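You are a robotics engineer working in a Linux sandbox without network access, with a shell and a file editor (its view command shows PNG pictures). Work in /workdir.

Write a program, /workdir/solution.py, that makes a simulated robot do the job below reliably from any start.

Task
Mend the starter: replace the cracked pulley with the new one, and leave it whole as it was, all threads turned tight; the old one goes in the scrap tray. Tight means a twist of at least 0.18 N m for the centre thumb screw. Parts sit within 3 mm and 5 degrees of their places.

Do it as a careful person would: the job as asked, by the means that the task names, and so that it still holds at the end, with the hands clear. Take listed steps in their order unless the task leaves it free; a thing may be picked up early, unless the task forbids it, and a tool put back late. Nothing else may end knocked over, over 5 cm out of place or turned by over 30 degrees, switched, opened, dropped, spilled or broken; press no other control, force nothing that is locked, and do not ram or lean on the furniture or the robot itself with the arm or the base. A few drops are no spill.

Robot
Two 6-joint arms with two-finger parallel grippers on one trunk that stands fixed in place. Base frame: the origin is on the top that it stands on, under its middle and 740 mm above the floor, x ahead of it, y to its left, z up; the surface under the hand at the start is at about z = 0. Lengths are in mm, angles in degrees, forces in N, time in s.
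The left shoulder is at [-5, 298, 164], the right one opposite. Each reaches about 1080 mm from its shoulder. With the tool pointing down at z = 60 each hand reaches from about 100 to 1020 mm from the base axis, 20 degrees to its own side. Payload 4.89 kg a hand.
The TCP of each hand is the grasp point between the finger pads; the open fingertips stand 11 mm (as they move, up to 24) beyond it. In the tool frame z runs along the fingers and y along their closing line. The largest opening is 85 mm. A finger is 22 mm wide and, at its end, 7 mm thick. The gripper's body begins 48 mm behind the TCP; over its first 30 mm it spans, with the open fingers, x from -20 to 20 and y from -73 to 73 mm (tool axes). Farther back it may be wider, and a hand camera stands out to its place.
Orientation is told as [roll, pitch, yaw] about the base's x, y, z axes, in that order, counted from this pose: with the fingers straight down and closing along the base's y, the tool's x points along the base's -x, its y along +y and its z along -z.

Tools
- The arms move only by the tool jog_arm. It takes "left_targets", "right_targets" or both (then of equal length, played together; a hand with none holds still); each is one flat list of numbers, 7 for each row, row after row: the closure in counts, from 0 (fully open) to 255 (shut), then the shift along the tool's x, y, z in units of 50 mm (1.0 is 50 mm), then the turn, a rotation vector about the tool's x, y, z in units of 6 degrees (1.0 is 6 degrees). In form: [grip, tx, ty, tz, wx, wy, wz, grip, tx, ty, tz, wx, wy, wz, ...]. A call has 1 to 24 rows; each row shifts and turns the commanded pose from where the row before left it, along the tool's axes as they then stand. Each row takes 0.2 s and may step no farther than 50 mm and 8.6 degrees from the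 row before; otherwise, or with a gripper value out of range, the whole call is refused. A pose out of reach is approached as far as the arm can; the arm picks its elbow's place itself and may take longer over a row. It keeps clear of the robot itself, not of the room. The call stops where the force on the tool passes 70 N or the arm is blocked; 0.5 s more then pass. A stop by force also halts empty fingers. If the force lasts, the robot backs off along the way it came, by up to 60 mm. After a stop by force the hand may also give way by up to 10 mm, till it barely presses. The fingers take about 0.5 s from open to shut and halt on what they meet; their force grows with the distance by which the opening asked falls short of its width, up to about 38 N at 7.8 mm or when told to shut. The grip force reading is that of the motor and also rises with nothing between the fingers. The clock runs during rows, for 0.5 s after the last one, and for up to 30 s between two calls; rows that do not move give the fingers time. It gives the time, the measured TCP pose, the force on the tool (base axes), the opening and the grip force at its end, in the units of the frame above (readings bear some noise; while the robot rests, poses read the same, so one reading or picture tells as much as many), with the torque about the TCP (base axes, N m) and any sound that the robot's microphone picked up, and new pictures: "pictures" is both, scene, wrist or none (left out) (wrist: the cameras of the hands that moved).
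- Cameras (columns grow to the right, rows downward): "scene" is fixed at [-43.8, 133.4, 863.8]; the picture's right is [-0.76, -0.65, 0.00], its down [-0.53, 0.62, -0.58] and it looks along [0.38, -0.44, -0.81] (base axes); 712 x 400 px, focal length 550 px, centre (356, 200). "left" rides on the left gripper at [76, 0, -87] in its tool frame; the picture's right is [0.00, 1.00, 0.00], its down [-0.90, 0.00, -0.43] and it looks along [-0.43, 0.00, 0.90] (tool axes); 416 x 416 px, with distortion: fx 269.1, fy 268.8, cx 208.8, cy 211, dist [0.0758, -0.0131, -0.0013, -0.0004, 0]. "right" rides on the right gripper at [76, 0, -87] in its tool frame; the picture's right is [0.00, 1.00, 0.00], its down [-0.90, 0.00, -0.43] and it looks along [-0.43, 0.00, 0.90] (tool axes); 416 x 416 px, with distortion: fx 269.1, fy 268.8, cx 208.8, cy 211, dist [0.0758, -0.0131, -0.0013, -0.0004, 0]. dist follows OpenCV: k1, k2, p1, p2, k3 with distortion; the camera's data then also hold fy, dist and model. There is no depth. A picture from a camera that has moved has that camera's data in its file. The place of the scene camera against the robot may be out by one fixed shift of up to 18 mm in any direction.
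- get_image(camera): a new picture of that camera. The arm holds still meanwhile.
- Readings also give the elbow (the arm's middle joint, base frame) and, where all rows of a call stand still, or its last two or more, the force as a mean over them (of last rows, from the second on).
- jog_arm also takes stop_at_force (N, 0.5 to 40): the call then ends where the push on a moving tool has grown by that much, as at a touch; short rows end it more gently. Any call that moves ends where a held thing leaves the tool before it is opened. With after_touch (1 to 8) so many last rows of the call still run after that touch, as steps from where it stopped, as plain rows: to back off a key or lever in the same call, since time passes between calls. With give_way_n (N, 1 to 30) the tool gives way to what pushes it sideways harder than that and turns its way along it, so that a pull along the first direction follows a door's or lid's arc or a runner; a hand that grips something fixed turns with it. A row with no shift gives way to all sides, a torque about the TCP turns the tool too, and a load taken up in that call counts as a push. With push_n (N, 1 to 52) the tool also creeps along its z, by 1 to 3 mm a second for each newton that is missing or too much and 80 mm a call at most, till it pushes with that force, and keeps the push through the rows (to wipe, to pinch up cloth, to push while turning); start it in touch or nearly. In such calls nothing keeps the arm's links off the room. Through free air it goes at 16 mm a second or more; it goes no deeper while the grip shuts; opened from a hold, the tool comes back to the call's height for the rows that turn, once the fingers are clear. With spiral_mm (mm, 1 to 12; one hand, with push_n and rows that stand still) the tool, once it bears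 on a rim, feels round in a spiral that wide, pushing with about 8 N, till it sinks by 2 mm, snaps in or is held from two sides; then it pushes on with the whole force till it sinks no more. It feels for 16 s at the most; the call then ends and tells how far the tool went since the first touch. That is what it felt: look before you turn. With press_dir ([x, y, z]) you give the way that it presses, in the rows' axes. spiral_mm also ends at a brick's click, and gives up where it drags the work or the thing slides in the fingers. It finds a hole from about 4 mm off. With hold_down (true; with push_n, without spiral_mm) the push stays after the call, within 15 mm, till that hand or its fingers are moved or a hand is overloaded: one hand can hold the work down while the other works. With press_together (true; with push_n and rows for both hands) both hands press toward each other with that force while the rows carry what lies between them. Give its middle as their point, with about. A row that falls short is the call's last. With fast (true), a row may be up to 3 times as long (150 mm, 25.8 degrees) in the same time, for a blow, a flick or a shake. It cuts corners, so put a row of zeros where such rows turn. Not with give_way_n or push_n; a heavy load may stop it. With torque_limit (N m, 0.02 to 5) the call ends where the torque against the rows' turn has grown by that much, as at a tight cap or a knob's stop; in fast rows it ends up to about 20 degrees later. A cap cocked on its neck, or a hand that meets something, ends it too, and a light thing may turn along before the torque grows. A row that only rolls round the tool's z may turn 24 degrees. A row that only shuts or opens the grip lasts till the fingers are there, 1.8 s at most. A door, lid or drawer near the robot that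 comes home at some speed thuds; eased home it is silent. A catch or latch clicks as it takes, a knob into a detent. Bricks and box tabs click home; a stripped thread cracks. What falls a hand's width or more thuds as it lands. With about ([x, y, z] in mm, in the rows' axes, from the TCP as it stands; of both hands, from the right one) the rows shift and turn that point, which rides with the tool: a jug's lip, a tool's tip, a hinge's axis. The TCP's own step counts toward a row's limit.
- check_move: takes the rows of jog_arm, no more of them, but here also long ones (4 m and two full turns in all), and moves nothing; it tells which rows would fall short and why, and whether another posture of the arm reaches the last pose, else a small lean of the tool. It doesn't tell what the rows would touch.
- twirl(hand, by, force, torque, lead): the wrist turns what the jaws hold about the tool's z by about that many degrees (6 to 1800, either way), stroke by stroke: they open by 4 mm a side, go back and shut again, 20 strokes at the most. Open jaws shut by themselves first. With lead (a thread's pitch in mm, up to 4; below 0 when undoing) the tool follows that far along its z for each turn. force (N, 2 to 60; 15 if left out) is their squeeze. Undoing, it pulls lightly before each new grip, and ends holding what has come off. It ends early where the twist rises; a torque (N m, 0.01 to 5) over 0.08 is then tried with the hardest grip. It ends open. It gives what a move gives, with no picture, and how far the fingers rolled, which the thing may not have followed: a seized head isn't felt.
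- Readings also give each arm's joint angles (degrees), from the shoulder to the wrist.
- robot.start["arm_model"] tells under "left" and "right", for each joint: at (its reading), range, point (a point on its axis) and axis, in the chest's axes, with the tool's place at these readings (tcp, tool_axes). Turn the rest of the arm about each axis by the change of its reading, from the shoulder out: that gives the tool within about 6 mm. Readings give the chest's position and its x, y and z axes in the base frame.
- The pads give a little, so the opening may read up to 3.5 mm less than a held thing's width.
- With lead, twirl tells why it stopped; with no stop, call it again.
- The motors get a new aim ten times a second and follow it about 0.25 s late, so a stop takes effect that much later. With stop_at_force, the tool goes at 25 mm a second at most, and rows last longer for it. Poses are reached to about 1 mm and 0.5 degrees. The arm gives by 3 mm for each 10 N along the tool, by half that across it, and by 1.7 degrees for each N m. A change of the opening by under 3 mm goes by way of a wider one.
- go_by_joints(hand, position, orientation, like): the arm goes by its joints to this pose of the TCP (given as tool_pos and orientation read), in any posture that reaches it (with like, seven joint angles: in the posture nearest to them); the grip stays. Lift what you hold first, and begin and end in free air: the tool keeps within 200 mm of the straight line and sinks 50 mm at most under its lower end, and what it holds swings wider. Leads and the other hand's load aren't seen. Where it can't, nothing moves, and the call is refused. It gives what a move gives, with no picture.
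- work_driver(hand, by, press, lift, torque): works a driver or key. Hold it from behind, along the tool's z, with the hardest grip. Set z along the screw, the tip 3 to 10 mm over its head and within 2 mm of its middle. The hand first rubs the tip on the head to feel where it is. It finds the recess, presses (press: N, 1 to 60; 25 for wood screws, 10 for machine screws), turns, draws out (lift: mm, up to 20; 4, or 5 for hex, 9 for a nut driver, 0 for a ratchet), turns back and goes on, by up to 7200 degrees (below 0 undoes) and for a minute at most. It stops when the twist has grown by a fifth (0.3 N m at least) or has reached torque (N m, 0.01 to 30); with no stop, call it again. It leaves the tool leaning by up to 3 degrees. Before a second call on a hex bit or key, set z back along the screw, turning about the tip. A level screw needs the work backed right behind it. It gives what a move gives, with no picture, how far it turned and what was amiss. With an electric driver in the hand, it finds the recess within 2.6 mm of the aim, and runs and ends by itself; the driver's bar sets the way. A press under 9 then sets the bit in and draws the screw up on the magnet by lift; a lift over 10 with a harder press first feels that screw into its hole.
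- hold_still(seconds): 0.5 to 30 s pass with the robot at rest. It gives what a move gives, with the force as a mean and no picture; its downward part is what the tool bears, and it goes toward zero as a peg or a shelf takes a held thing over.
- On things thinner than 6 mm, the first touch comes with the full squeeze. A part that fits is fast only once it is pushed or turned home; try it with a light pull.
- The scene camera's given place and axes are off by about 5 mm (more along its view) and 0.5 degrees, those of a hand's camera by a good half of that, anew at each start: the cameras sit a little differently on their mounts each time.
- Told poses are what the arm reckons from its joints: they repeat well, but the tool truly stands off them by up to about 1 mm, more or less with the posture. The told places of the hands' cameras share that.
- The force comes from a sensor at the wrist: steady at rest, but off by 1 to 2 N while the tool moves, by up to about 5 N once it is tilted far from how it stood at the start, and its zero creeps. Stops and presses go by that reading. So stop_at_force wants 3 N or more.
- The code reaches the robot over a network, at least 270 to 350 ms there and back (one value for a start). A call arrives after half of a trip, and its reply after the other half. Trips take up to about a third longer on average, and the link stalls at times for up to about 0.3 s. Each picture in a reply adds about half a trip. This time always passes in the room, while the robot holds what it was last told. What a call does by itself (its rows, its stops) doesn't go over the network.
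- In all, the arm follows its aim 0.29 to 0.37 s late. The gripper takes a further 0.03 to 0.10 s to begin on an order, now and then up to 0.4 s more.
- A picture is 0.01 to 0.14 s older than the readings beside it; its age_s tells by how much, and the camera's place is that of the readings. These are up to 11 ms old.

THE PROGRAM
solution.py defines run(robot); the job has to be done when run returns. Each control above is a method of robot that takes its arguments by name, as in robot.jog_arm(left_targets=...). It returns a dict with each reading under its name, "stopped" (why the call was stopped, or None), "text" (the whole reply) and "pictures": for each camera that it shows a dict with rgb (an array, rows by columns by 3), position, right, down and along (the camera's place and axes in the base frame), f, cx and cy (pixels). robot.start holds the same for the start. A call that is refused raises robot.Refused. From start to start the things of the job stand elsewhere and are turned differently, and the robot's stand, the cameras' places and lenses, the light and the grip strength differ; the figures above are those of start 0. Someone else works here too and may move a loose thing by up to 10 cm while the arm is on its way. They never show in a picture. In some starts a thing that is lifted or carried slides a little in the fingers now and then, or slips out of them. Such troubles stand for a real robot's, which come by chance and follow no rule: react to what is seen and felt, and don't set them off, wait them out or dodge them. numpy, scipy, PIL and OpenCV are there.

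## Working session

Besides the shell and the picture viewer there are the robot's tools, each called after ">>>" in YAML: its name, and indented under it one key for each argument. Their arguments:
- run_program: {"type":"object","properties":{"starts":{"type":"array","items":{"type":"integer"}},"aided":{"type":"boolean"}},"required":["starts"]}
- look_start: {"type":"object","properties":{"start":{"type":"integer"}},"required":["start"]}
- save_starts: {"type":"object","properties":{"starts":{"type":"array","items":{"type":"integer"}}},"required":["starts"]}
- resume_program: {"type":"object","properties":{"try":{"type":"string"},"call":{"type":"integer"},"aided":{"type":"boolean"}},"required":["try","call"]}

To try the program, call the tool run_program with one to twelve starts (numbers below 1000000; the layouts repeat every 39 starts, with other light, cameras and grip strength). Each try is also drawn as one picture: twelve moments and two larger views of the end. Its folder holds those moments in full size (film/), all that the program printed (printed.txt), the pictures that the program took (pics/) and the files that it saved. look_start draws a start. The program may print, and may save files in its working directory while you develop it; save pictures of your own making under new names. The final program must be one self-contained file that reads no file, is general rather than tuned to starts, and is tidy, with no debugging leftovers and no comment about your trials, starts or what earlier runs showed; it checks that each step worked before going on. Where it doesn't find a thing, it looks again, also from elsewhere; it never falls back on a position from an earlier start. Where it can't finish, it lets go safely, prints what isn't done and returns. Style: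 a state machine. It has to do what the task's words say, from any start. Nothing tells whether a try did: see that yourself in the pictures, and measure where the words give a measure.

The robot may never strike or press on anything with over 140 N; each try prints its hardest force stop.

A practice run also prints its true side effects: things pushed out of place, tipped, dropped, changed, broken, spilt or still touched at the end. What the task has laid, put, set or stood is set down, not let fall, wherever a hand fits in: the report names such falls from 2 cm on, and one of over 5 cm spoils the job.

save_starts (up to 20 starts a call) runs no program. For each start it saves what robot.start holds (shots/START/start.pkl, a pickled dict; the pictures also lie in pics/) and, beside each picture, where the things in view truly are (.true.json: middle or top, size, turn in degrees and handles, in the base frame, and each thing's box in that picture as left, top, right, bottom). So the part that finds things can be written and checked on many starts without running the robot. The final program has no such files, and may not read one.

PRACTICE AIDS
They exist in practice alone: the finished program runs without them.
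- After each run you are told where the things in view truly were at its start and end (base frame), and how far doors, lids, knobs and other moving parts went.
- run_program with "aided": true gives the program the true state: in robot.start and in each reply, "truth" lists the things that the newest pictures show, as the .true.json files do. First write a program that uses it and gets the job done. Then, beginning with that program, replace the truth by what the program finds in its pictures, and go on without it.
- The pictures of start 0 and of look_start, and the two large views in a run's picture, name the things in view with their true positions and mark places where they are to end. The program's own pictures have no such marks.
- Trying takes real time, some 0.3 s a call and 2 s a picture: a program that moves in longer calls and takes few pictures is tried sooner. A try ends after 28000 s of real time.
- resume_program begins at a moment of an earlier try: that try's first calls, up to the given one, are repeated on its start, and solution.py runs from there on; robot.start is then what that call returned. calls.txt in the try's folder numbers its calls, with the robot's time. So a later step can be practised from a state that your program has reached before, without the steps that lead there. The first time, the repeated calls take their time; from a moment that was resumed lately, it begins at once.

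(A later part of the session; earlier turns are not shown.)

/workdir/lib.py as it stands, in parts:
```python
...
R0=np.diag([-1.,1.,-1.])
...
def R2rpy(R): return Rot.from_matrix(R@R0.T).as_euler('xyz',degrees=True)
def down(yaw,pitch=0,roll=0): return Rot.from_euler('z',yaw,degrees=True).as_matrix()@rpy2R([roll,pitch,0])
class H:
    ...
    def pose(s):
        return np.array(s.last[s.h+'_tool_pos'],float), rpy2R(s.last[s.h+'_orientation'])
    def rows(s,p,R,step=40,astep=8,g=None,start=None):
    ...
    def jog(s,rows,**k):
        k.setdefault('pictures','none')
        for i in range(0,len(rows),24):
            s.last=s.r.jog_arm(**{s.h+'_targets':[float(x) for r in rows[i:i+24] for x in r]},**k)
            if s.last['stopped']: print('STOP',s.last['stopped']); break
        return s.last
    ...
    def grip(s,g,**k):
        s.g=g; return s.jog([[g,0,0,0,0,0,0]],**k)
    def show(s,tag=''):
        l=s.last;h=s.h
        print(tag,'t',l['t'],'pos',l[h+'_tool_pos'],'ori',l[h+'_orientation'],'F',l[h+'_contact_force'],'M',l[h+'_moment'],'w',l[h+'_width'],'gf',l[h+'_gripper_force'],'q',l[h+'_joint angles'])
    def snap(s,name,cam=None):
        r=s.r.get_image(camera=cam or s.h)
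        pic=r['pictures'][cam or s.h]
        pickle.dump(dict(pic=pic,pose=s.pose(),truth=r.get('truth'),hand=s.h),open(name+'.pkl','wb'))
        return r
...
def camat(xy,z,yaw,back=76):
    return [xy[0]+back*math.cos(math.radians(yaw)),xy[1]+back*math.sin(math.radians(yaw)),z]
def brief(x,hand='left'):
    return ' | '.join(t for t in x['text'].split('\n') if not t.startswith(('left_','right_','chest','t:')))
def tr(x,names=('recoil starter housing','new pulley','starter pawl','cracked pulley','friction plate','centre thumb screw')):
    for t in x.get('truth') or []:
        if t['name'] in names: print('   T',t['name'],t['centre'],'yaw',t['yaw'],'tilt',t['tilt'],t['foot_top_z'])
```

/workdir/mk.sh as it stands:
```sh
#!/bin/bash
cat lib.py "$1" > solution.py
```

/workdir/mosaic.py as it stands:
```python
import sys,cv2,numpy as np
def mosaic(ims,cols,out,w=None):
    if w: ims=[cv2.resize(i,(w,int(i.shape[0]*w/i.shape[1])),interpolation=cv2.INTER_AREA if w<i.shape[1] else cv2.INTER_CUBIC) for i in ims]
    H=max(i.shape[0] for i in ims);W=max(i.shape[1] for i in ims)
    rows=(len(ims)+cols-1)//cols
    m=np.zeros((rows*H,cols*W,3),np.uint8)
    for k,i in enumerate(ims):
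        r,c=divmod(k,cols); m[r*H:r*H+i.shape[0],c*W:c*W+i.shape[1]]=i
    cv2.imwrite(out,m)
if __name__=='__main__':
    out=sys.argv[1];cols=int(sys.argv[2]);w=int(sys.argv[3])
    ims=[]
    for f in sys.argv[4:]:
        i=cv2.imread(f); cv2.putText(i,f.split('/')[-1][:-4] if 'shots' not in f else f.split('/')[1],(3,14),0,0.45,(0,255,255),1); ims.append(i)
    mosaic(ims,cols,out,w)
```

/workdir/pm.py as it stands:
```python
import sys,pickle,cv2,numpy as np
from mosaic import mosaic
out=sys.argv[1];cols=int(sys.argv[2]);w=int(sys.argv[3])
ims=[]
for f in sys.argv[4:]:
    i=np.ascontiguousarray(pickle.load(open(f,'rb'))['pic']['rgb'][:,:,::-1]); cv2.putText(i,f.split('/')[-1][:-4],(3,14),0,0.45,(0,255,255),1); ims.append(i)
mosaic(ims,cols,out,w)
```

```bash
cd /workdir; head -23 runs/009_start11/printed.txt | cut -c1-90; cat runs/009_start11/calls.txt | tail -7
```

```text
 t 13.9 pos [315.2, -199.7, 199.4] ori [-0.2, 0.1, -90.0] F [0.3, -0.4, 0.6] M [0.06, 0.06
 t 17.4 pos [315.1, -320.2, 111.2] ori [-0.1, 0.5, -179.7] F [-0.1, 0.0, 0.3] M [0.0, 0.01
[1, 0, 0] t 18.6 pos [315.7, -320.9, 111.1] ori [0.0, 0.5, 179.8] F [0.2, -0.1, -0.4] M [0
[1, 0, 0] t 19.8 pos [317.5, -320.7, 111.2] ori [0.0, 0.4, 179.8] F [0.2, -0.1, 0.1] M [0.
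[1, 0, 0] t 21.0 pos [318.5, -320.1, 111.0] ori [0.0, 0.5, 179.8] F [-0.2, 0.0, 0.1] M [0.
[-1, 0, 0] t 22.1 pos [317.3, -320.6, 111.1] ori [0.0, 0.5, 179.8] F [0.0, 0.0, 0.2] M [0.
[-1, 0, 0] t 23.3 pos [316.1, -320.6, 111.0] ori [0.0, 0.5, 179.8] F [-0.1, -0.4, -0.1] M 
[-1, 0, 0] t 24.4 pos [316.0, -320.7, 110.8] ori [0.0, 0.5, 179.8] F [-0.2, 0.1, 0.4] M [0
[0, 0.3, 0] t 25.7 pos [315.0, -321.6, 111.0] ori [0.0, 0.5, 179.8] F [0.1, 0.3, -0.1] M [
[0, 0.3, 0] t 27.1 pos [315.1, -321.6, 111.0] ori [0.0, 0.5, 179.8] F [0.1, 0.4, -0.1] M [
[0, 0.3, 0] t 28.3 pos [315.1, -321.6, 111.0] ori [0.0, 0.5, 179.8] F [-0.1, 0.2, 0.1] M [
[0, -0.3, 0] t 29.4 pos [315.1, -321.6, 111.0] ori [0.0, 0.5, 179.8] F [-0.1, 0.4, -0.1] M
[0, -0.3, 0] t 30.6 pos [315.1, -321.6, 111.0] ori [0.0, 0.5, 179.8] F [-0.1, 0.2, 0.2] M 
[0, -0.3, 0] t 31.8 pos [315.1, -321.6, 111.0] ori [0.0, 0.5, 179.8] F [-0.3, 0.3, 0.2] M 
[0, 0, 0] t 33.0 pos [315.1, -321.6, 111.0] ori [0.0, 0.5, 179.8] F [-0.2, 0.3, 0.1] M [-0
[0, 0, 10] t 34.2 pos [315.7, -320.3, 100.7] ori [0.0, 0.4, 179.8] F [-0.7, 0.1, 0.2] M [-
[0, 0, -10] t 35.4 pos [315.5, -320.1, 110.9] ori [0.0, 0.5, 179.8] F [-0.2, 0.4, 0.0] M [
[10, 0, 0] t 36.5 pos [325.1, -320.5, 110.7] ori [0.0, 0.4, 179.8] F [-0.1, 0.1, 0.2] M [-
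[-10, 0, 0] t 37.7 pos [315.4, -321.0, 110.8] ori [0.0, 0.5, 179.8] F [0.0, -0.2, 0.1] M [
[0, 10, 0] t 38.8 pos [315.1, -330.0, 110.5] ori [-0.1, 0.4, 179.8] F [-0.1, 0.1, 0.0] M [
[0, -10, 0] t 39.9 pos [315.5, -320.8, 111.4] ori [0.1, 0.5, 179.8] F [0.1, 0.0, 0.1] M [0
[0, 0, 0] t 41.1 pos [315.3, -320.8, 111.1] ori [0.0, 0.5, 179.8] F [0.2, -0.2, -0.1] M [0
 t 44.0 pos [315.3, -319.0, 94.7] ori [0.3, 0.0, -179.7] F [-0.1, -0.2, 0.1] M [0.02, 0.0,
27 44.0 s jog_arm
28 45.4 s jog_arm
29 45.8 s get_image
30 71.2 s twirl
31 71.6 s get_image
32 135.5 s twirl
33 135.9 s get_image
```

```bash
cd /workdir; cat > e6.py <<'E'
def run(robot):
    l=H(robot,'left'); l.last=robot.hold_still(seconds=0.5); l.show()
    for k in range(4):
        l.last=robot.twirl(hand='left',by=-1800,force=15,lead=-1.0); l.show(); print(brief(l.last))
        tr(l.snap(f'c{k}'),('centre thumb screw','friction plate'))
        if l.last['left_width']<30: break
E
./mk.sh e6.py
```

```text
(no output)
```

>>> resume_program:
  try: "runs/009_start11"
  call: 33
  aided: true

```text
start 11: the program ran to its end; ended at 230 s after 5 calls; force stops 0; side effects: rs screw is still touched; picture: runs/010_start11/film.png
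truly, at the start (base frame, mm): recoil starter housing middle [305.0, -320.0, 24.0], turned -90.0 degrees; new pulley middle [267.0, -160.0, 16.0], turned 95.0 degrees; starter pawl middle [333.0, -327.0, 39.0], turned -90.0 degrees; starter pawl middle [297.0, -313.0, 39.0], turned 90.0 degrees; friction plate middle [315.0, -320.0, 47.0], turned -90.0 degrees; centre thumb screw middle [315.0, -320.0, 50.0], turned -90.0 degrees; cracked pulley middle [315.0, -320.0, 28.0], turned -90.0 degrees; scrap top [310.0, -540.0, 4.0], turned -90.0 degrees; leaflet middle [590.0, -343.0, 133.0], turned -95.0 degrees; scrap tray middle [310.0, -540.0, 14.0], turned -90.0 degrees; case thumb nut middle [429.0, 75.0, 8.0], turned -90.0 degrees; screw stand middle [395.0, -130.0, 10.0], turned -90.0 degrees; gear case cover middle [412.0, 227.0, 22.0], turned -90.0 degrees
truly, at the end (base frame, mm): recoil starter housing middle [301.0, -320.0, 24.0], turned -75.0 degrees; new pulley middle [267.0, -160.0, 16.0], turned 95.0 degrees; starter pawl middle [329.0, -320.0, 39.0], turned -75.0 degrees; starter pawl middle [292.0, -315.0, 39.0], turned 105.0 degrees; friction plate middle [311.0, -317.0, 47.0], turned -75.0 degrees; centre thumb screw middle [310.0, -317.0, 62.0], turned 0.0 degrees; cracked pulley middle [311.0, -317.0, 28.0], turned -75.0 degrees; scrap top [310.0, -540.0, 4.0], turned -90.0 degrees; screw stand middle [395.0, -130.0, 10.0], turned -90.0 degrees; scrap tray middle [310.0, -540.0, 14.0], turned -90.0 degrees; leaflet middle [590.0, -343.0, 133.0], turned -95.0 degrees
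 t 137.5 pos [311.4, -319.4, 87.0] ori [-0.1, 0.2, 89.7] F [0.3, 0.0, 0.2] M [-0.01, 0.04, 0.0] w 38.5 gf 0.0 q [61.3, 45.0, 0.0, 65.2, 110.5, 90.0, 151.1]
 t 211.0 pos [311.7, -317.9, 90.1] ori [0.6, -0.1, 89.5] F [0.0, 0.5, 0.2] M [-0.09, 0.0, -0.01] w 38.5 gf 0.0 q [61.1, 45.0, 0.0, 64.7, 109.3, 89.5, 150.7]
fingers rolled: -900.0 | strokes: 6
   T friction plate [311.0, -317.0, 47.0] yaw -76.0 tilt 0 [40.0, 54.0]
   T centre thumb screw [311.0, -318.0, 56.0] yaw -180.0 tilt 0 [41.0, 72.0]
 t 229.3 pos [310.8, -317.6, 96.7] ori [0.5, 0.1, 89.4] F [0.2, 0.4, -0.1] M [-0.08, 0.03, 0.0] w 26.0 gf 31.7 q [61.2, 44.4, 0.0, 64.7, 108.9, 89.5, 150.6]
fingers rolled: -180.0 | strokes: 2 | stopped: it has come off its thread and is still held
   T friction plate [311.0, -317.0, 47.0] yaw -75.0 tilt 0 [40.0, 54.0]
   T centre thumb screw [310.0, -317.0, 62.0] yaw 0.0 tilt 1 [46.0, 78.0]
```

```bash
cd /workdir; tail -6 runs/010_start11/calls.txt; cat >> lib.py <<'E'
class C(H):
    """dead-reckoned commanded pose"""
    def __init__(s,robot,hand,yaw=None):
        H.__init__(s,robot,hand)
        if hand+'_tool_pos' not in s.last: s.last=robot.hold_still(seconds=0.5)
        s.sync(yaw)
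    def sync(s,yaw=None):
        s.p,s.R=s.pose(); y=R2rpy(s.R)[2]
        ref=getattr(s,'yaw',y) if yaw is None else yaw
        s.yaw=ref+((y-ref+180)%360-180)
    def go(s,p,yaw=None,step=40,astep=8,**k):
        yaw=s.yaw if yaw is None else yaw
        n=max(1,int(math.ceil(abs(yaw-s.yaw)/120))); rows=[]; st=(s.p,s.R)
        for i in range(1,n+1):
            q=s.p+(np.array(p)-s.p)*i/n; RR=down(s.yaw+(yaw-s.yaw)*i/n)
            rows+=s.rows(q,RR,step=step,astep=astep,start=st); st=(q,RR)
        s.yaw=yaw; s.p,s.R=st
        x=s.jog(rows,**k)
        if x['stopped'] or 'out of reach' in x['text']:
            print(brief(x)); s.sync()
        return x
    def z(s,z,**k): return s.go([s.p[0],s.p[1],z],**k)
def W(w): return int(round((85.2-w)/85.2*255))
E
cat > e7.py <<'E'
def run(robot):
    l=C(robot,'left'); l.g=W(19); l.show()
    l.z(130); l.show(); tr(l.snap('s0'),('centre thumb screw',))
    l.go([395,-130,110],0); l.show(); tr(l.snap('s1'),('centre thumb screw',))
    l.z(75); l.show(); tr(l.snap('s2'),('centre thumb screw',))
    l.z(48,step=1.2,stop_at_force=4); l.show(); tr(l.snap('s3'),('centre thumb screw',))
    l.grip(W(40)); l.z(110); tr(l.snap('s4'),('centre thumb screw',))
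    l.grip(0)
    c=(311,-317);k=0
    l.go([330,-250,110],0)
    for yaw,back in ((0,55),(-90,55),(-90,10)):
        l.go(camat(c,85,yaw,back),yaw); l.snap(f'pl{k}'); k+=1
    l.go([311,-317,85],-75); l.grip(W(64)); l.z(66,step=5,stop_at_force=4); l.show()
    l.grip(W(44)); l.show(); tr(l.snap('p0'))
    l.z(78,step=2); l.show(); print(brief(l.last)); tr(l.snap('p1'))
    l.z(110); l.snap('p2'); l.snap('p2s','scene')
    l.go([400,-240,100],-75); l.z(45); l.z(20,step=1.2,stop_at_force=4); l.show(); 
    l.grip(W(64)); l.z(80); tr(l.snap('p3'))
    l.grip(0); k=0
    for yaw,back in ((-75,55),(-75,10),(-165,10),(-165,55),(-210,30),(15,30)):
        l.go(camat(c,66,yaw,back),yaw); l.snap(f'pw{k}'); k+=1
E
./mk.sh e7.py
```

```text
33 135.9 s get_image
34 137.5 s hold_still
35 211.0 s twirl
36 211.4 s get_image
37 229.3 s twirl
38 229.7 s get_image
```

>>> resume_program:
  try: "runs/010_start11"
  call: 38
  aided: true

```text
start 11: the program ran to its end; ended at 302 s after 49 calls; force stops 0; side effects: none; picture: runs/011_start11/film.png
truly, at the start (base frame, mm): recoil starter housing middle [305.0, -320.0, 24.0], turned -90.0 degrees; new pulley middle [267.0, -160.0, 16.0], turned 95.0 degrees; starter pawl middle [333.0, -327.0, 39.0], turned -90.0 degrees; starter pawl middle [297.0, -313.0, 39.0], turned 90.0 degrees; friction plate middle [315.0, -320.0, 47.0], turned -90.0 degrees; centre thumb screw middle [315.0, -320.0, 50.0], turned -90.0 degrees; cracked pulley middle [315.0, -320.0, 28.0], turned -90.0 degrees; scrap top [310.0, -540.0, 4.0], turned -90.0 degrees; leaflet middle [590.0, -343.0, 133.0], turned -95.0 degrees; scrap tray middle [310.0, -540.0, 14.0], turned -90.0 degrees; case thumb nut middle [429.0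, 75.0, 8.0], turned -90.0 degrees; screw stand middle [395.0, -130.0, 10.0], turned -90.0 degrees; gear case cover middle [412.0, 227.0, 22.0], turned -90.0 degrees
truly, at the end (base frame, mm): recoil starter housing middle [301.0, -320.0, 24.0], turned -75.0 degrees; new pulley middle [267.0, -160.0, 16.0], turned 95.0 degrees; starter pawl middle [329.0, -320.0, 39.0], turned -75.0 degrees; starter pawl middle [292.0, -315.0, 39.0], turned 105.0 degrees; friction plate middle [400.0, -241.0, 7.0], turned -75.0 degrees; centre thumb screw middle [394.0, -129.0, 24.0], turned -89.0 degrees; cracked pulley middle [311.0, -317.0, 28.0], turned -75.0 degrees; scrap top [310.0, -540.0, 4.0], turned -90.0 degrees; screw stand middle [395.0, -130.0, 10.0], turned -90.0 degrees; scrap tray middle [310.0, -540.0, 14.0], turned -90.0 degrees; leaflet middle [590.0, -343.0, 133.0], turned -95.0 degrees
 24.0] yaw -89.0 tilt 0 [8.0, 39.0]
 t 261.4 pos [310.6, -317.1, 65.8] ori [0.3, -0.2, -75.4] F [0.3, 0.5, 0.4] M [-0.1, 0.03, 0.01] w 64.5 gf 0.0 q [61.4, 45.9, 0.0, 67.0, 113.1, 90.2, -14.0]
 t 262.8 pos [310.6, -317.1, 66.0] ori [0.3, -0.2, -75.4] F [-0.4, 0.9, 2.9] M [-0.06, -0.03, 0.02] w 50.0 gf 18.0 q [61.4, 45.8, 0.0, 67.1, 113.1, 90.2, -14.0]
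   T recoil starter housing [301.0, -320.0, 24.0] yaw -75.0 tilt 0 [3.0, 45.0]
   T new pulley [267.0, -160.0, 16.0] yaw 95.0 tilt 0 [0.0, 32.0]
   T starter pawl [292.0, -315.0, 39.0] yaw 105.0 tilt 0 [34.0, 44.0]
   T friction plate [311.0, -317.0, 47.0] yaw -75.0 tilt 0 [40.0, 54.0]
   T centre thumb screw [394.0, -129.0, 24.0] yaw -89.0 tilt 0 [8.0, 39.0]
   T cracked pulley [311.0, -317.0, 28.0] yaw -75.0 tilt 0 [12.0, 44.0]
 t 265.6 pos [310.3, -316.6, 76.9] ori [0.3, -0.1, -75.4] F [0.1, 0.1, -0.4] M [-0.03, 0.02, -0.01] w 50.0 gf 18.7 q [61.4, 45.2, 0.0, 66.5, 111.9, 90.2, -14.0]
left joints allow a turn about the tool's z of: [160.0, -180.0]
   T recoil starter housing [301.0, -320.0, 24.0] yaw -75.0 tilt 0 [3.0, 45.0]
   T new pulley [267.0, -160.0, 16.0] yaw 95.0 tilt 0 [0.0, 32.0]
   T starter pawl [292.0, -315.0, 39.0] yaw 105.0 tilt 0 [34.0, 44.0]
   T friction plate [310.0, -317.0, 58.0] yaw -75.0 tilt 0 [51.0, 65.0]
   T centre thumb screw [394.0, -129.0, 24.0] yaw -89.0 tilt 0 [8.0, 39.0]
   T cracked pulley [311.0, -317.0, 28.0] yaw -75.0 tilt 0 [12.0, 44.0]
STOP stopped in row 19 (left hand): the force on the tool changed by as much as was asked; the commanded pose now lies on the row's line, as far along as the tool got
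left joints allow a turn about the tool's z of: [150.0, -190.0] | stopped in row 19 (left hand): the force on the tool changed by as much as was asked; the commanded pose now lies on the row's line, as far along as the tool got
 t 276.0 pos [400.1, -240.7, 26.0] ori [0.3, -0.2, -75.4] F [0.2, 0.1, 1.0] M [0.0, 0.03, 0.0] w 50.0 gf 18.9 q [52.4, 43.9, 0.0, 77.3, 121.4, 90.2, -23.0]
   T recoil starter housing [301.0, -320.0, 24.0] yaw -75.0 tilt 0 [3.0, 45.0]
   T new pulley [267.0, -160.0, 16.0] yaw 95.0 tilt 0 [0.0, 32.0]
   T starter pawl [329.0, -320.0, 39.0] yaw -75.0 tilt 0 [34.0, 44.0]
   T starter pawl [292.0, -315.0, 39.0] yaw 105.0 tilt 0 [34.0, 44.0]
   T friction plate [400.0, -241.0, 7.0] yaw -75.0 tilt 0 [0.0, 14.0]
   T centre thumb screw [394.0, -129.0, 24.0] yaw -89.0 tilt 0 [8.0, 39.0]
   T cracked pulley [311.0, -317.0, 28.0] yaw -75.0 tilt 0 [12.0, 44.0]
```

```bash
cd /workdir; D=runs/011_start11; head -12 $D/printed.txt | cut -c1-150; python3 pm.py v/m.png 3 624 $D/s{1,2}.pkl $D/pl{0,2}.pkl $D/p2.pkl $D/pw{0,1,2,3}.pkl
```

```text
 t 229.7 pos [311.0, -317.6, 96.8] ori [0.5, 0.1, 89.4] F [0.3, 0.3, 0.1] M [-0.07, 0.05, 0.0] w 26.0 gf 31.4 q [61.2, 44.4, 0.0, 64.7, 108.9, 89.5, 1
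 t 231.6 pos [311.0, -318.0, 129.0] ori [0.2, -0.2, 89.4] F [0.1, 0.0, -0.3] M [-0.02, 0.01, 0.0] w 26.0 gf 19.4 q [61.3, 43.2, 0.0, 62.0, 104.9, 90.0
   T centre thumb screw [311.0, -317.0, 94.0] yaw 0.0 tilt 1 [79.0, 110.0]
 t 235.5 pos [394.4, -129.4, 109.4] ori [0.2, 0.0, 0.3] F [0.3, 0.6, 0.1] M [-0.07, 0.04, 0.0] w 26.0 gf 19.6 q [46.7, 26.4, 0.0, 93.2, 119.4, 90.1, 4
   T centre thumb screw [394.0, -129.0, 75.0] yaw -89.0 tilt 1 [59.0, 91.0]
 t 237.2 pos [394.4, -129.7, 73.8] ori [0.0, 0.3, 0.3] F [0.1, 0.7, 0.4] M [-0.13, 0.0, 0.0] w 26.0 gf 19.7 q [46.6, 28.9, 0.0, 95.2, 123.9, 89.8, 46.
   T centre thumb screw [394.0, -129.0, 39.0] yaw -89.0 tilt 1 [24.0, 55.0]
STOP stopped in row 16 (left hand): the force on the tool changed by as much as was asked; the commanded pose now lies on the row's line, as far along
left joints allow a turn about the tool's z of: [220.0, -120.0] | stopped in row 16 (left hand): the force on the tool changed by as much as was asked
 t 241.9 pos [394.1, -129.7, 58.1] ori [0.0, 0.3, 0.3] F [0.2, -0.3, 0.6] M [0.0, -0.02, 0.0] w 26.0 gf 19.9 q [46.6, 30.1, 0.0, 96.0, 125.9, 89.8, 46
   T centre thumb screw [394.0, -129.0, 24.0] yaw -89.0 tilt 1 [8.0, 39.0]
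   T centre thumb screw [394.0, -129.0, 24.0] yaw -89.0 tilt 0 [8.0, 39.0]
```

View /workdir/v/m.png

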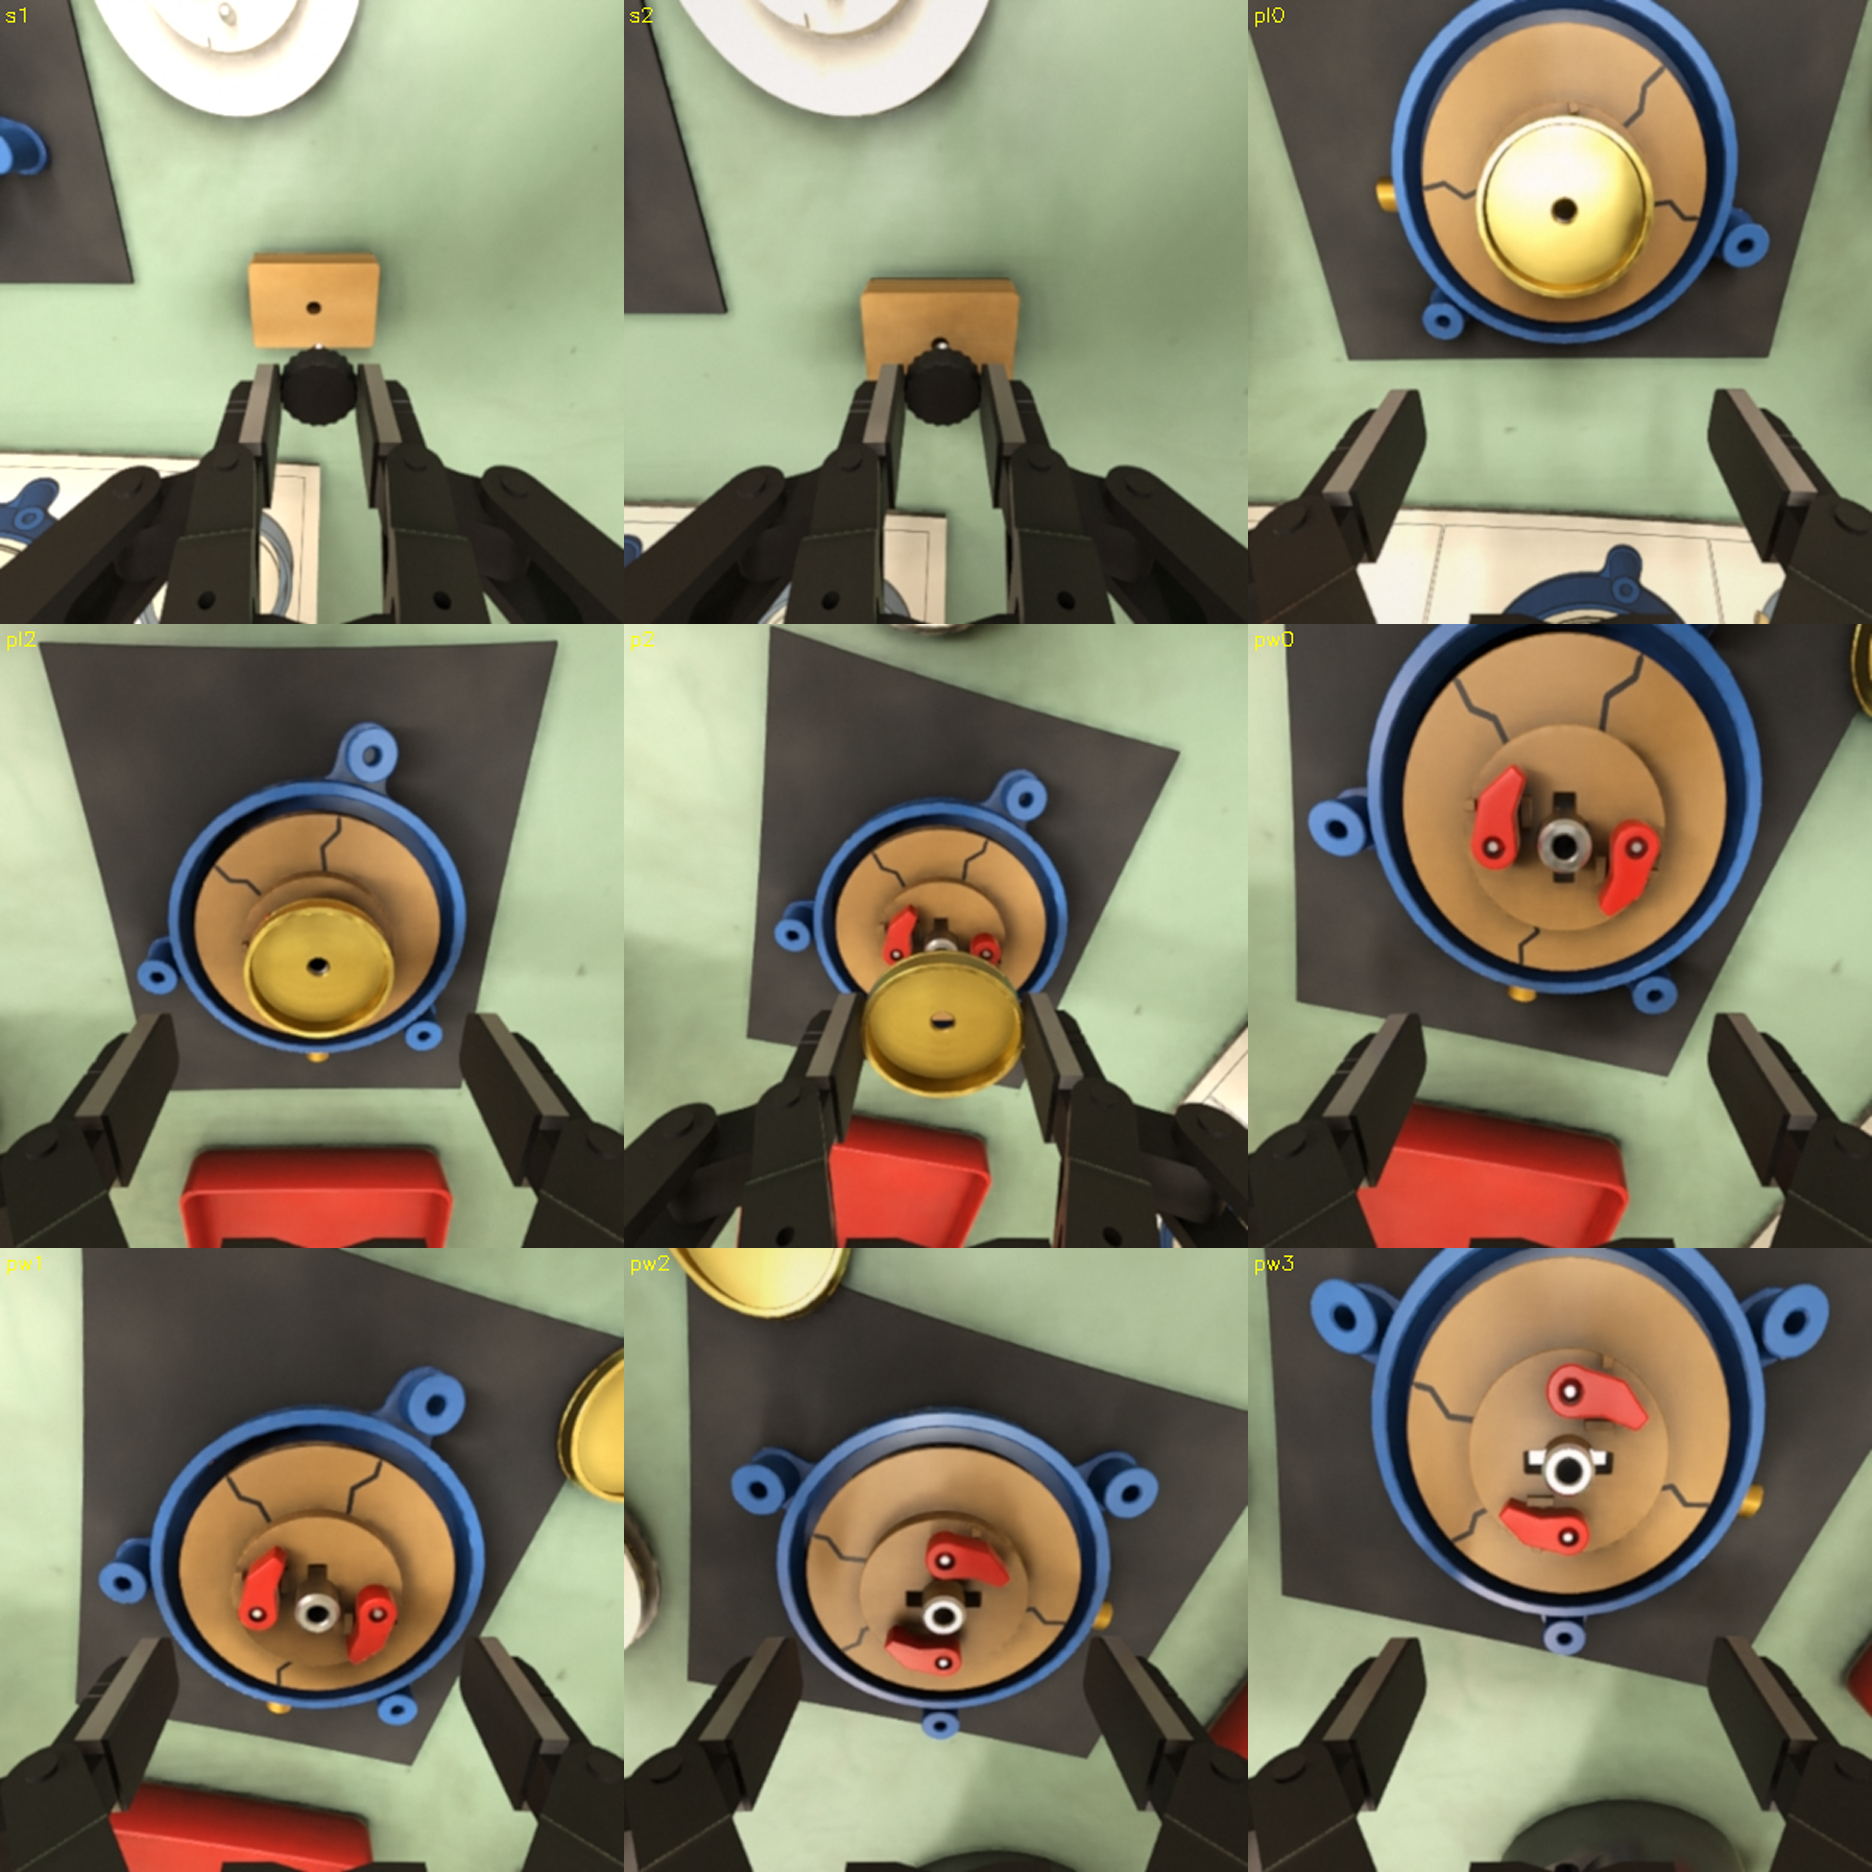

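```bash
cd /workdir; cat > vis.py <<'E'
import numpy as np, cv2, pickle
from scipy.spatial.transform import Rotation as Rot
from scipy.optimize import least_squares
from scipy.ndimage import map_coordinates, gaussian_filter1d
class View:
    def __init__(s,pic,fix=np.zeros(6)):
        s.pic=pic; s.rgb=pic['rgb'].astype(np.float32)
        s.R0=np.array([pic['right'],pic['down'],pic['along']]).T; s.p0=np.array(pic['position'],float)
        u,_,vt=np.linalg.svd(s.R0); s.R0=u@vt
        s.set(fix)
    def set(s,fix):
        s.p=s.p0+s.R0@fix[:3]; s.R=s.R0@Rot.from_rotvec(np.radians(fix[3:6])).as_matrix(); return s
    def project(s,P):
        q=(np.asarray(P,float)-s.p)@s.R; x=q[...,0]/q[...,2]; y=q[...,1]/q[...,2]
        k1,k2,p1,p2,k3=s.pic.get('dist',np.zeros(5)); r2=x*x+y*y; g=1+k1*r2+k2*r2*r2+k3*r2**3
        xd=x*g+2*p1*x*y+p2*(r2+2*x*x); yd=y*g+p1*(r2+2*y*y)+2*p2*x*y
        return np.stack([s.pic['f']*xd+s.pic['cx'],s.pic.get('fy',s.pic['f'])*yd+s.pic['cy']],-1)
    def ortho(s,c,z,half,res,yaw=0,img=None):
        n=int(2*half/res); a=(np.arange(n)-(n-1)/2)*res; X,Y=np.meshgrid(a,-a); cs,sn=np.cos(np.radians(yaw)),np.sin(np.radians(yaw))
        P=np.stack([c[0]+cs*X-sn*Y,c[1]+sn*X+cs*Y,np.full_like(X,z)],-1)
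        uv=s.project(P).astype(np.float32)
        return cv2.remap(s.rgb if img is None else img,uv[...,0],uv[...,1],cv2.INTER_CUBIC)
def load(f): return pickle.load(open(f,'rb'))
def circle(r,z,n=90):
    a=np.arange(n)*2*np.pi/n; N=np.stack([np.cos(a),np.sin(a),0*a],1); return N*r+[0,0,z],N
def edges(v,img,P,N,reach,sign):
    uv=v.project(P); T=np.cross([0,0,1],N); t=v.project(P+0.1*T)-uv; t/=np.linalg.norm(t,axis=1)[:,None]
    n=np.stack([t[:,1],-t[:,0]],1); n*=np.sign(((v.project(P+0.1*N)-uv)*n).sum(1))[:,None]
    s=np.arange(-reach-1.5,reach+1.51,0.25); q=uv[:,None]+s[None,:,None]*n[:,None]
    pr=map_coordinates(img,[q[...,1],q[...,0]],order=1,mode='nearest'); d=sign*gaussian_filter1d(pr,2.5,axis=1,order=1)*4
    d=d[:,6:-6]; s=s[6:-6]; k=np.clip(d.argmax(1),1,len(s)-2); i=np.arange(len(k))
    a,b,c=d[i,k-1],d[i,k],d[i,k+1]; off=s[k]+0.25*np.clip(0.5*(a-c)/np.minimum(a-2*b+c,-1e-6),-1,1)
    ok=(uv>3).all(1)&(uv<412).all(1)&(b>=a)&(b>=c)
    return uv+off[:,None]*n,n,b*ok
E
cat > cal1.py <<'E'
from vis import *
D='runs/008_start11/'
V=[View(load(D+f'np{k}.pkl')['pic']) for k in range(12)]
x=np.array([0,0,0,0,0,0,267,-160,48,14,7,22,28,22.])
def curves(x):
    c=np.array([x[6],x[7],0])
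    P,N=circle(x[8],x[9]); P2,N2=circle(x[10],x[11],40); P3,N3=circle(x[12],x[13],60)
    return [(P+c,N,-1),(P2+c,N2,1),(P3+c,N3,-1)]
for reach in (12,8,4,2,2):
    obs=[]
    for v in V:
        v.set(x[:6]); g=v.rgb[...,0]*.5+v.rgb[...,2]*.5
        for j,(P,N,sg) in enumerate(curves(x)):
            if j>0 and reach>4: continue
            uv,n,st=edges(v,g,P,N,reach,sg)
            facing=((v.p-P)*N).sum(1)
            ok=st>(8 if j<2 else 3)
            if j in(0,2): ok&=facing<0
            if j==1: ok&=(facing>0)&(np.abs(N@[np.cos(np.radians(95)),np.sin(np.radians(95)),0])<0.75)
            obs.append((v,j,ok,uv[ok],n[ok]))
    def res(y):
        C=curves(y); out=[]
        for v,j,ok,uv,n in obs: out.append(((v.set(y[:6]).project(C[j][0][ok])-uv)*n).sum(1))
        return np.concatenate(out+[(y[:3])/30,y[3:6]/3,(y[8:]-[48,14,7,22,28,22])/[0.1,20,20,20,20,20]])
    r=least_squares(res,x,loss='soft_l1',f_scale=0.3); x=r.x; print(reach,np.round(x,2),len(r.fun),np.median(np.abs(r.fun)))
i=0
for v,j,ok,uv,n in obs:
    e=r.fun[i:i+len(uv)]; i+=len(uv)
    if j==0: print(len(e),round(np.median(e),2),round(np.std(e),2))
np.save('fix11.npy',x[:6])
E
python3 cal1.py
```

```text
12 [-1.0700e+00 -2.0500e+00 -1.2000e+00 -1.7000e-01 -1.7000e-01  8.0000e-02
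  2.6669e+02 -1.6041e+02  4.8290e+01  1.4070e+01  7.0000e+00  2.2000e+01
  2.8000e+01  2.2000e+01] 864 0.1764829692372608
8 [-1.4100e+00 -1.8900e+00 -1.5800e+00 -1.8000e-01 -4.0000e-02  1.5000e-01
  2.6669e+02 -1.6040e+02  4.8320e+01  1.4510e+01  7.0000e+00  2.2000e+01
  2.8000e+01  2.2000e+01] 870 0.17312421262384953
4 [-1.3600e+00 -1.3100e+00 -2.7100e+00 -1.7000e-01 -6.0000e-02  1.5000e-01
  2.6668e+02 -1.6040e+02  4.8320e+01  1.5760e+01  7.6400e+00  2.5150e+01
  2.8570e+01  2.4690e+01] 1499 0.19695249501085743
2 [-1.3600e+00 -1.3000e+00 -2.7600e+00 -1.7000e-01 -6.0000e-02  1.5000e-01
  2.6668e+02 -1.6040e+02  4.8320e+01  1.5800e+01  7.6500e+00  2.5200e+01
  2.8580e+01  2.4760e+01] 1485 0.19340148004887497
2 [-1.3600e+00 -1.3000e+00 -2.7600e+00 -1.7000e-01 -6.0000e-02  1.5000e-01
  2.6668e+02 -1.6040e+02  4.8320e+01  1.5800e+01  7.6500e+00  2.5210e+01
  2.8580e+01  2.4760e+01] 1485 0.1938543525556538
67 -0.15 0.17
74 -0.24 0.13
68 0.01 0.23
76 0.06 0.23
67 0.12 0.16
76 0.12 0.26
67 0.06 0.17
76 0.0 0.25
67 0.17 0.13
76 0.19 0.37
68 -0.22 0.13
76 -0.08 0.18
```

```bash
cd /workdir; sed -i 's/\[0.1,20,20,20,20,20\]/[20,20,20,20,20,0.001]/' cal1.py; sed -i '1a np.set_printoptions(suppress=True,linewidth=200)' cal1.py; python3 cal1.py | head -5
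cat > o1.py <<'E'
from vis import *
from mosaic import mosaic
fix=np.load('fix11.npy')
def grid(im,half,res,step=5):
    im=np.clip(im,0,255).astype(np.uint8)[...,::-1].copy(); n=im.shape[0]; o=im.copy()
    for g in np.arange(-half,half+.1,step):
        k=int(round((n-1)/2+g/res)); cv2.line(o,(k,0),(k,n),(255,255,0),1); cv2.line(o,(0,k),(n,k),(255,255,0),1)
    return cv2.addWeighted(im,.75,o,.25,0)
if __name__=='__main__':
    D='runs/008_start11/'
    V=[View(load(D+f'np{k}.pkl')['pic'],fix) for k in range(12)]
    ims=[]
    for z in (22,26,30,32):
        im=np.mean([v.ortho((266.7,-160.4),z,35,0.08,95) for v in V],0)
        ims.append(grid((im-60)*1.3,35,0.08))
    mosaic(ims,2,'v/m.png')
E
python3 o1.py
```

```text
12 [  -1.08   -2.01   -1.24   -0.16   -0.16    0.09  266.69 -160.41   48.32   14.04    7.     22.     28.     22.  ] 864 0.17792388235210993
8 [  -1.42   -1.84   -1.65   -0.17   -0.04    0.16  266.69 -160.4    48.35   14.51    7.     22.     28.     22.  ] 870 0.17111572267884195
4 [  -1.36   -2.43   -0.32   -0.16   -0.06    0.15  266.68 -160.4    48.35   13.04    7.64   22.48   28.59   22.  ] 1498 0.19379188337094672
2 [  -1.35   -2.44   -0.31   -0.16   -0.06    0.15  266.68 -160.4    48.35   13.02    7.66   22.48   28.59   22.  ] 1485 0.19079572459413244
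2 [  -1.35   -2.44   -0.31   -0.16   -0.06    0.15  266.68 -160.4    48.35   13.02    7.66   22.48   28.59   22.  ] 1485 0.1900650574417146
```

View /workdir/v/m.png

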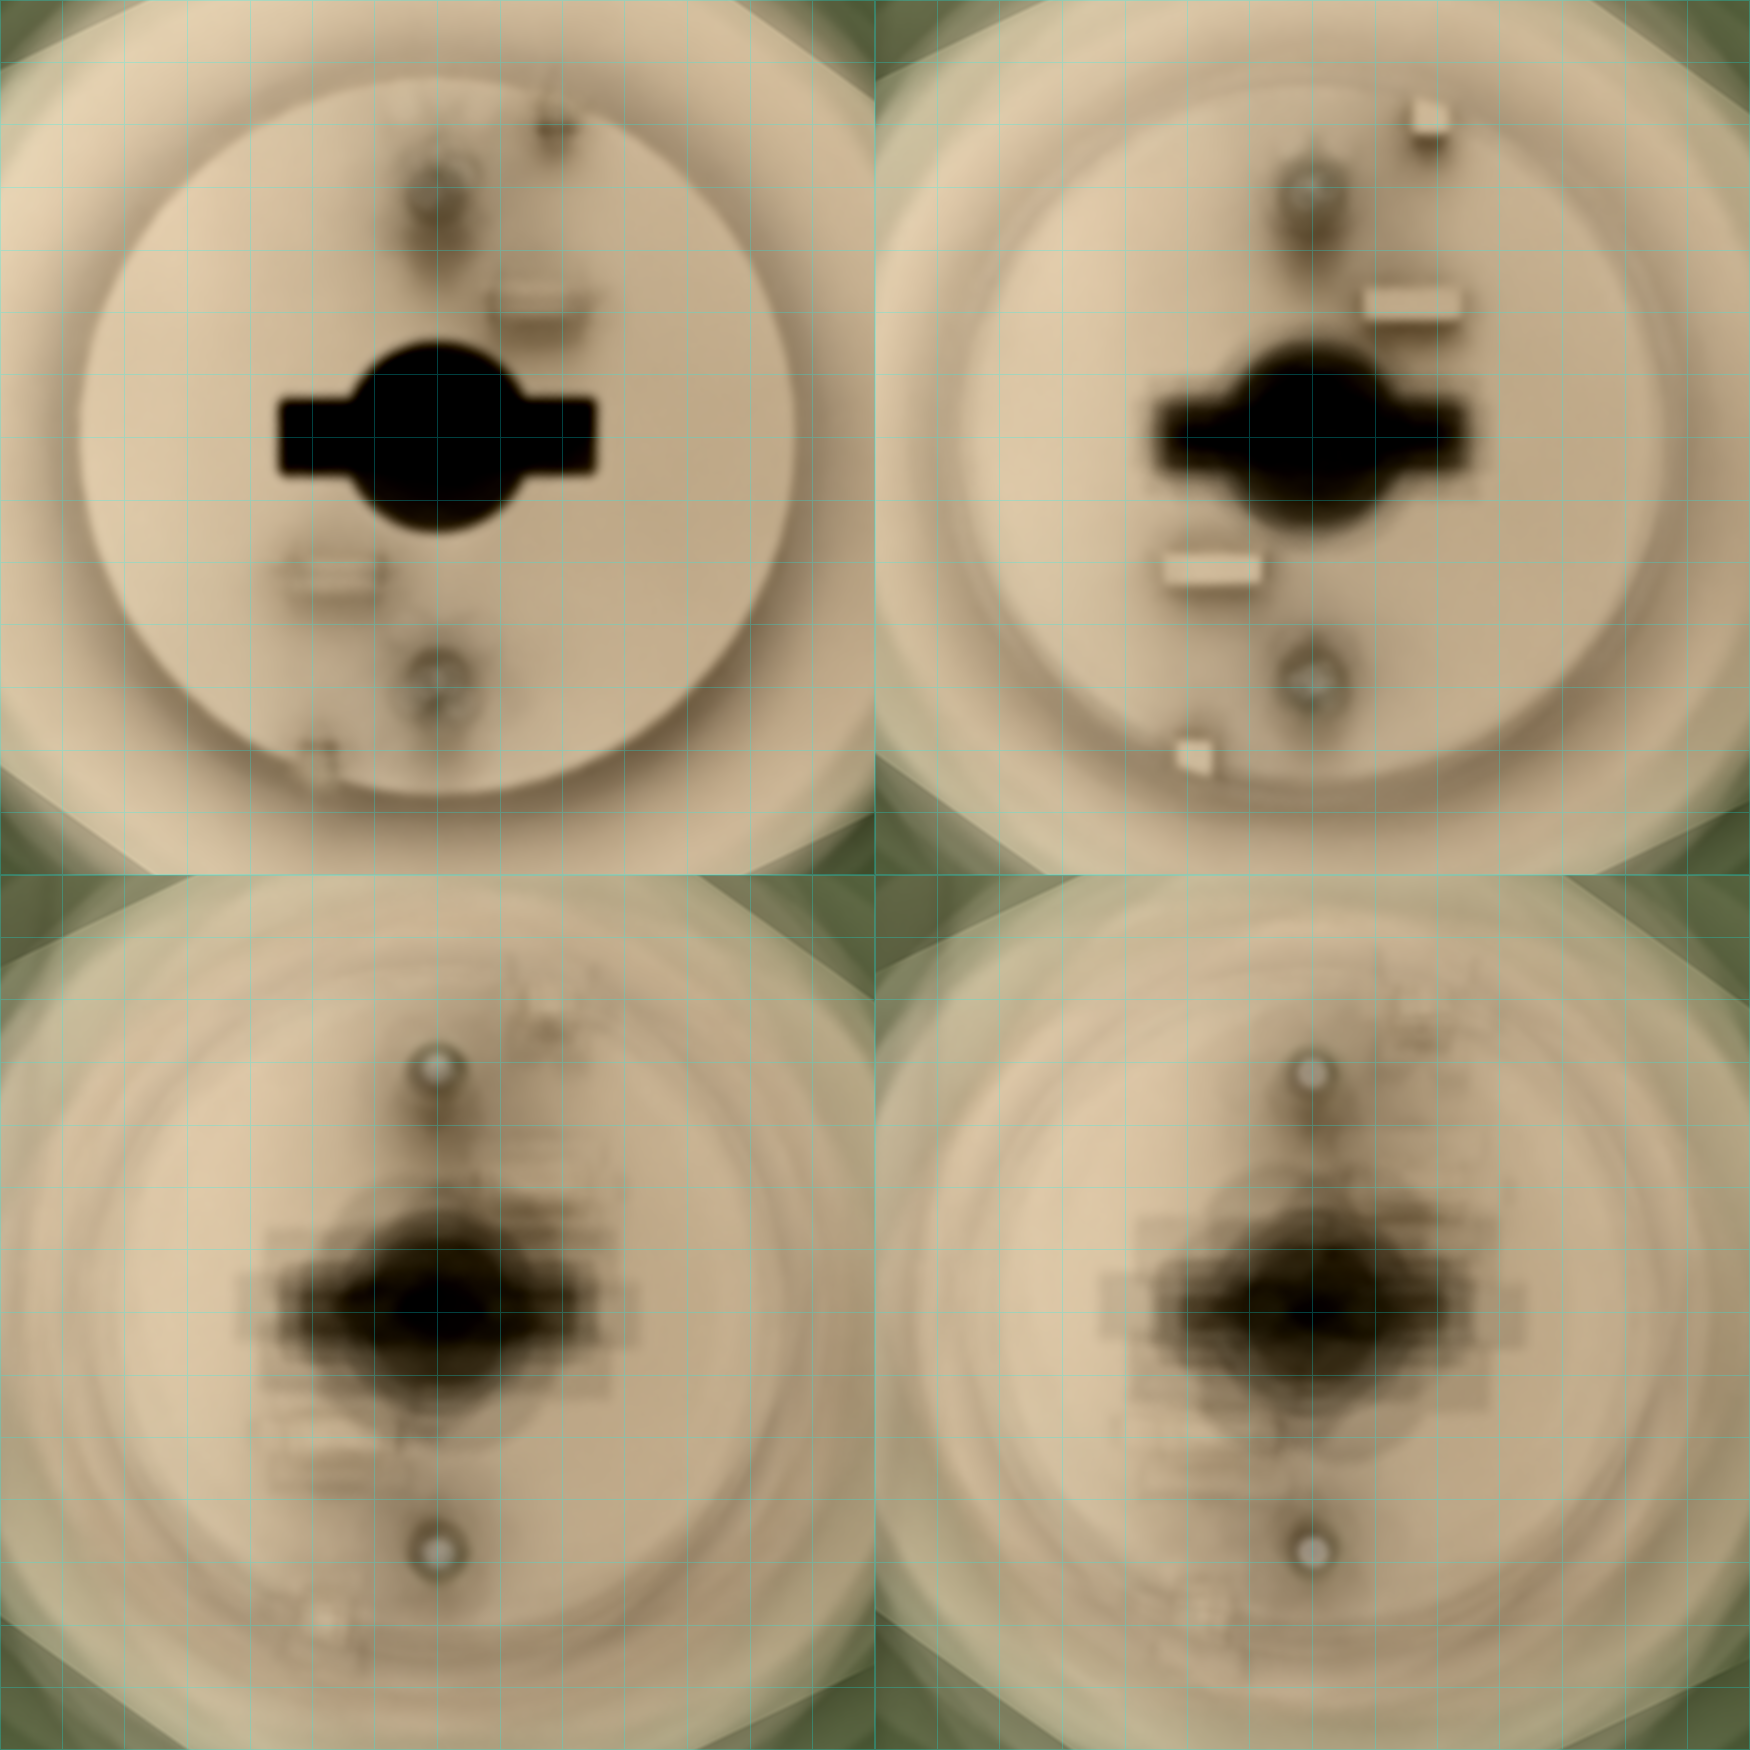

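```bash
cd /workdir; python3 - <<'E'
import json,glob,collections
S=collections.defaultdict(set)
for f in glob.glob('shots/*/pics/*.true.json'):
    for t in json.load(open(f))['things']: S[t['name']].add(tuple(t['size'])+tuple(t.get('foot_top_z',())))
for k,v in S.items(): print(k,v)
E
cat > o2.py <<'E'
from o1 import *
D='runs/011_start11/'
V=[View(load(D+f'pw{k}.pkl')['pic'],fix) for k in range(6)]
c=(310.6,-317.4);yaw=-75
ims=[]
for z in (44,46):
    ims.append(grid(np.mean([v.ortho(c,z,35,0.08,yaw) for v in V],0),35,0.08))
for z in (31,45):
    ims.append(grid(np.median([v.ortho(c,z,80,0.183,yaw) for v in V],0)*1.2,80,0.183,10))
mosaic(ims,2,'v/m.png')
E
python3 o2.py
```

```text
recoil starter housing {(137.0, 136.0, 42.0, 3.0, 45.0)}
new pulley {(96.0, 96.0, 32.0, 0.0, 32.0)}
starter pawl {(26.0, 15.0, 10.0, 34.0, 44.0)}
friction plate {(50.0, 50.0, 14.0, 40.0, 54.0)}
centre thumb screw {(26.0, 26.0, 31.0, 35.0, 66.0)}
cracked pulley {(96.0, 96.0, 32.0, 12.0, 44.0)}
scrap {(144.0, 144.0)}
case thumb nut {(22.0, 22.0, 16.0, 0.0, 16.0)}
screw stand {(60.0, 44.0, 20.0, 0.0, 20.0)}
gear case cover {(205.0, 110.0, 45.0, 0.0, 45.0)}
scrap tray {(150.0, 150.0, 28.0, 0.0, 28.0)}
upper handle shell {(213.0, 123.0, 14.0, 0.0, 14.0)}
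leaflet {(420.0, 193.0, 265.0, 0.0, 265.0)}
grease stopper {(19.0, 19.0, 17.0, 8.0, 25.0)}
pin block {(160.0, 40.0, 14.0, 0.0, 14.0)}
throttle lockout lever {(82.0, 55.0, 19.0, 0.0, 19.0)}
dowel pin {(8.0, 8.0, 24.0, 4.0, 28.0)}
```

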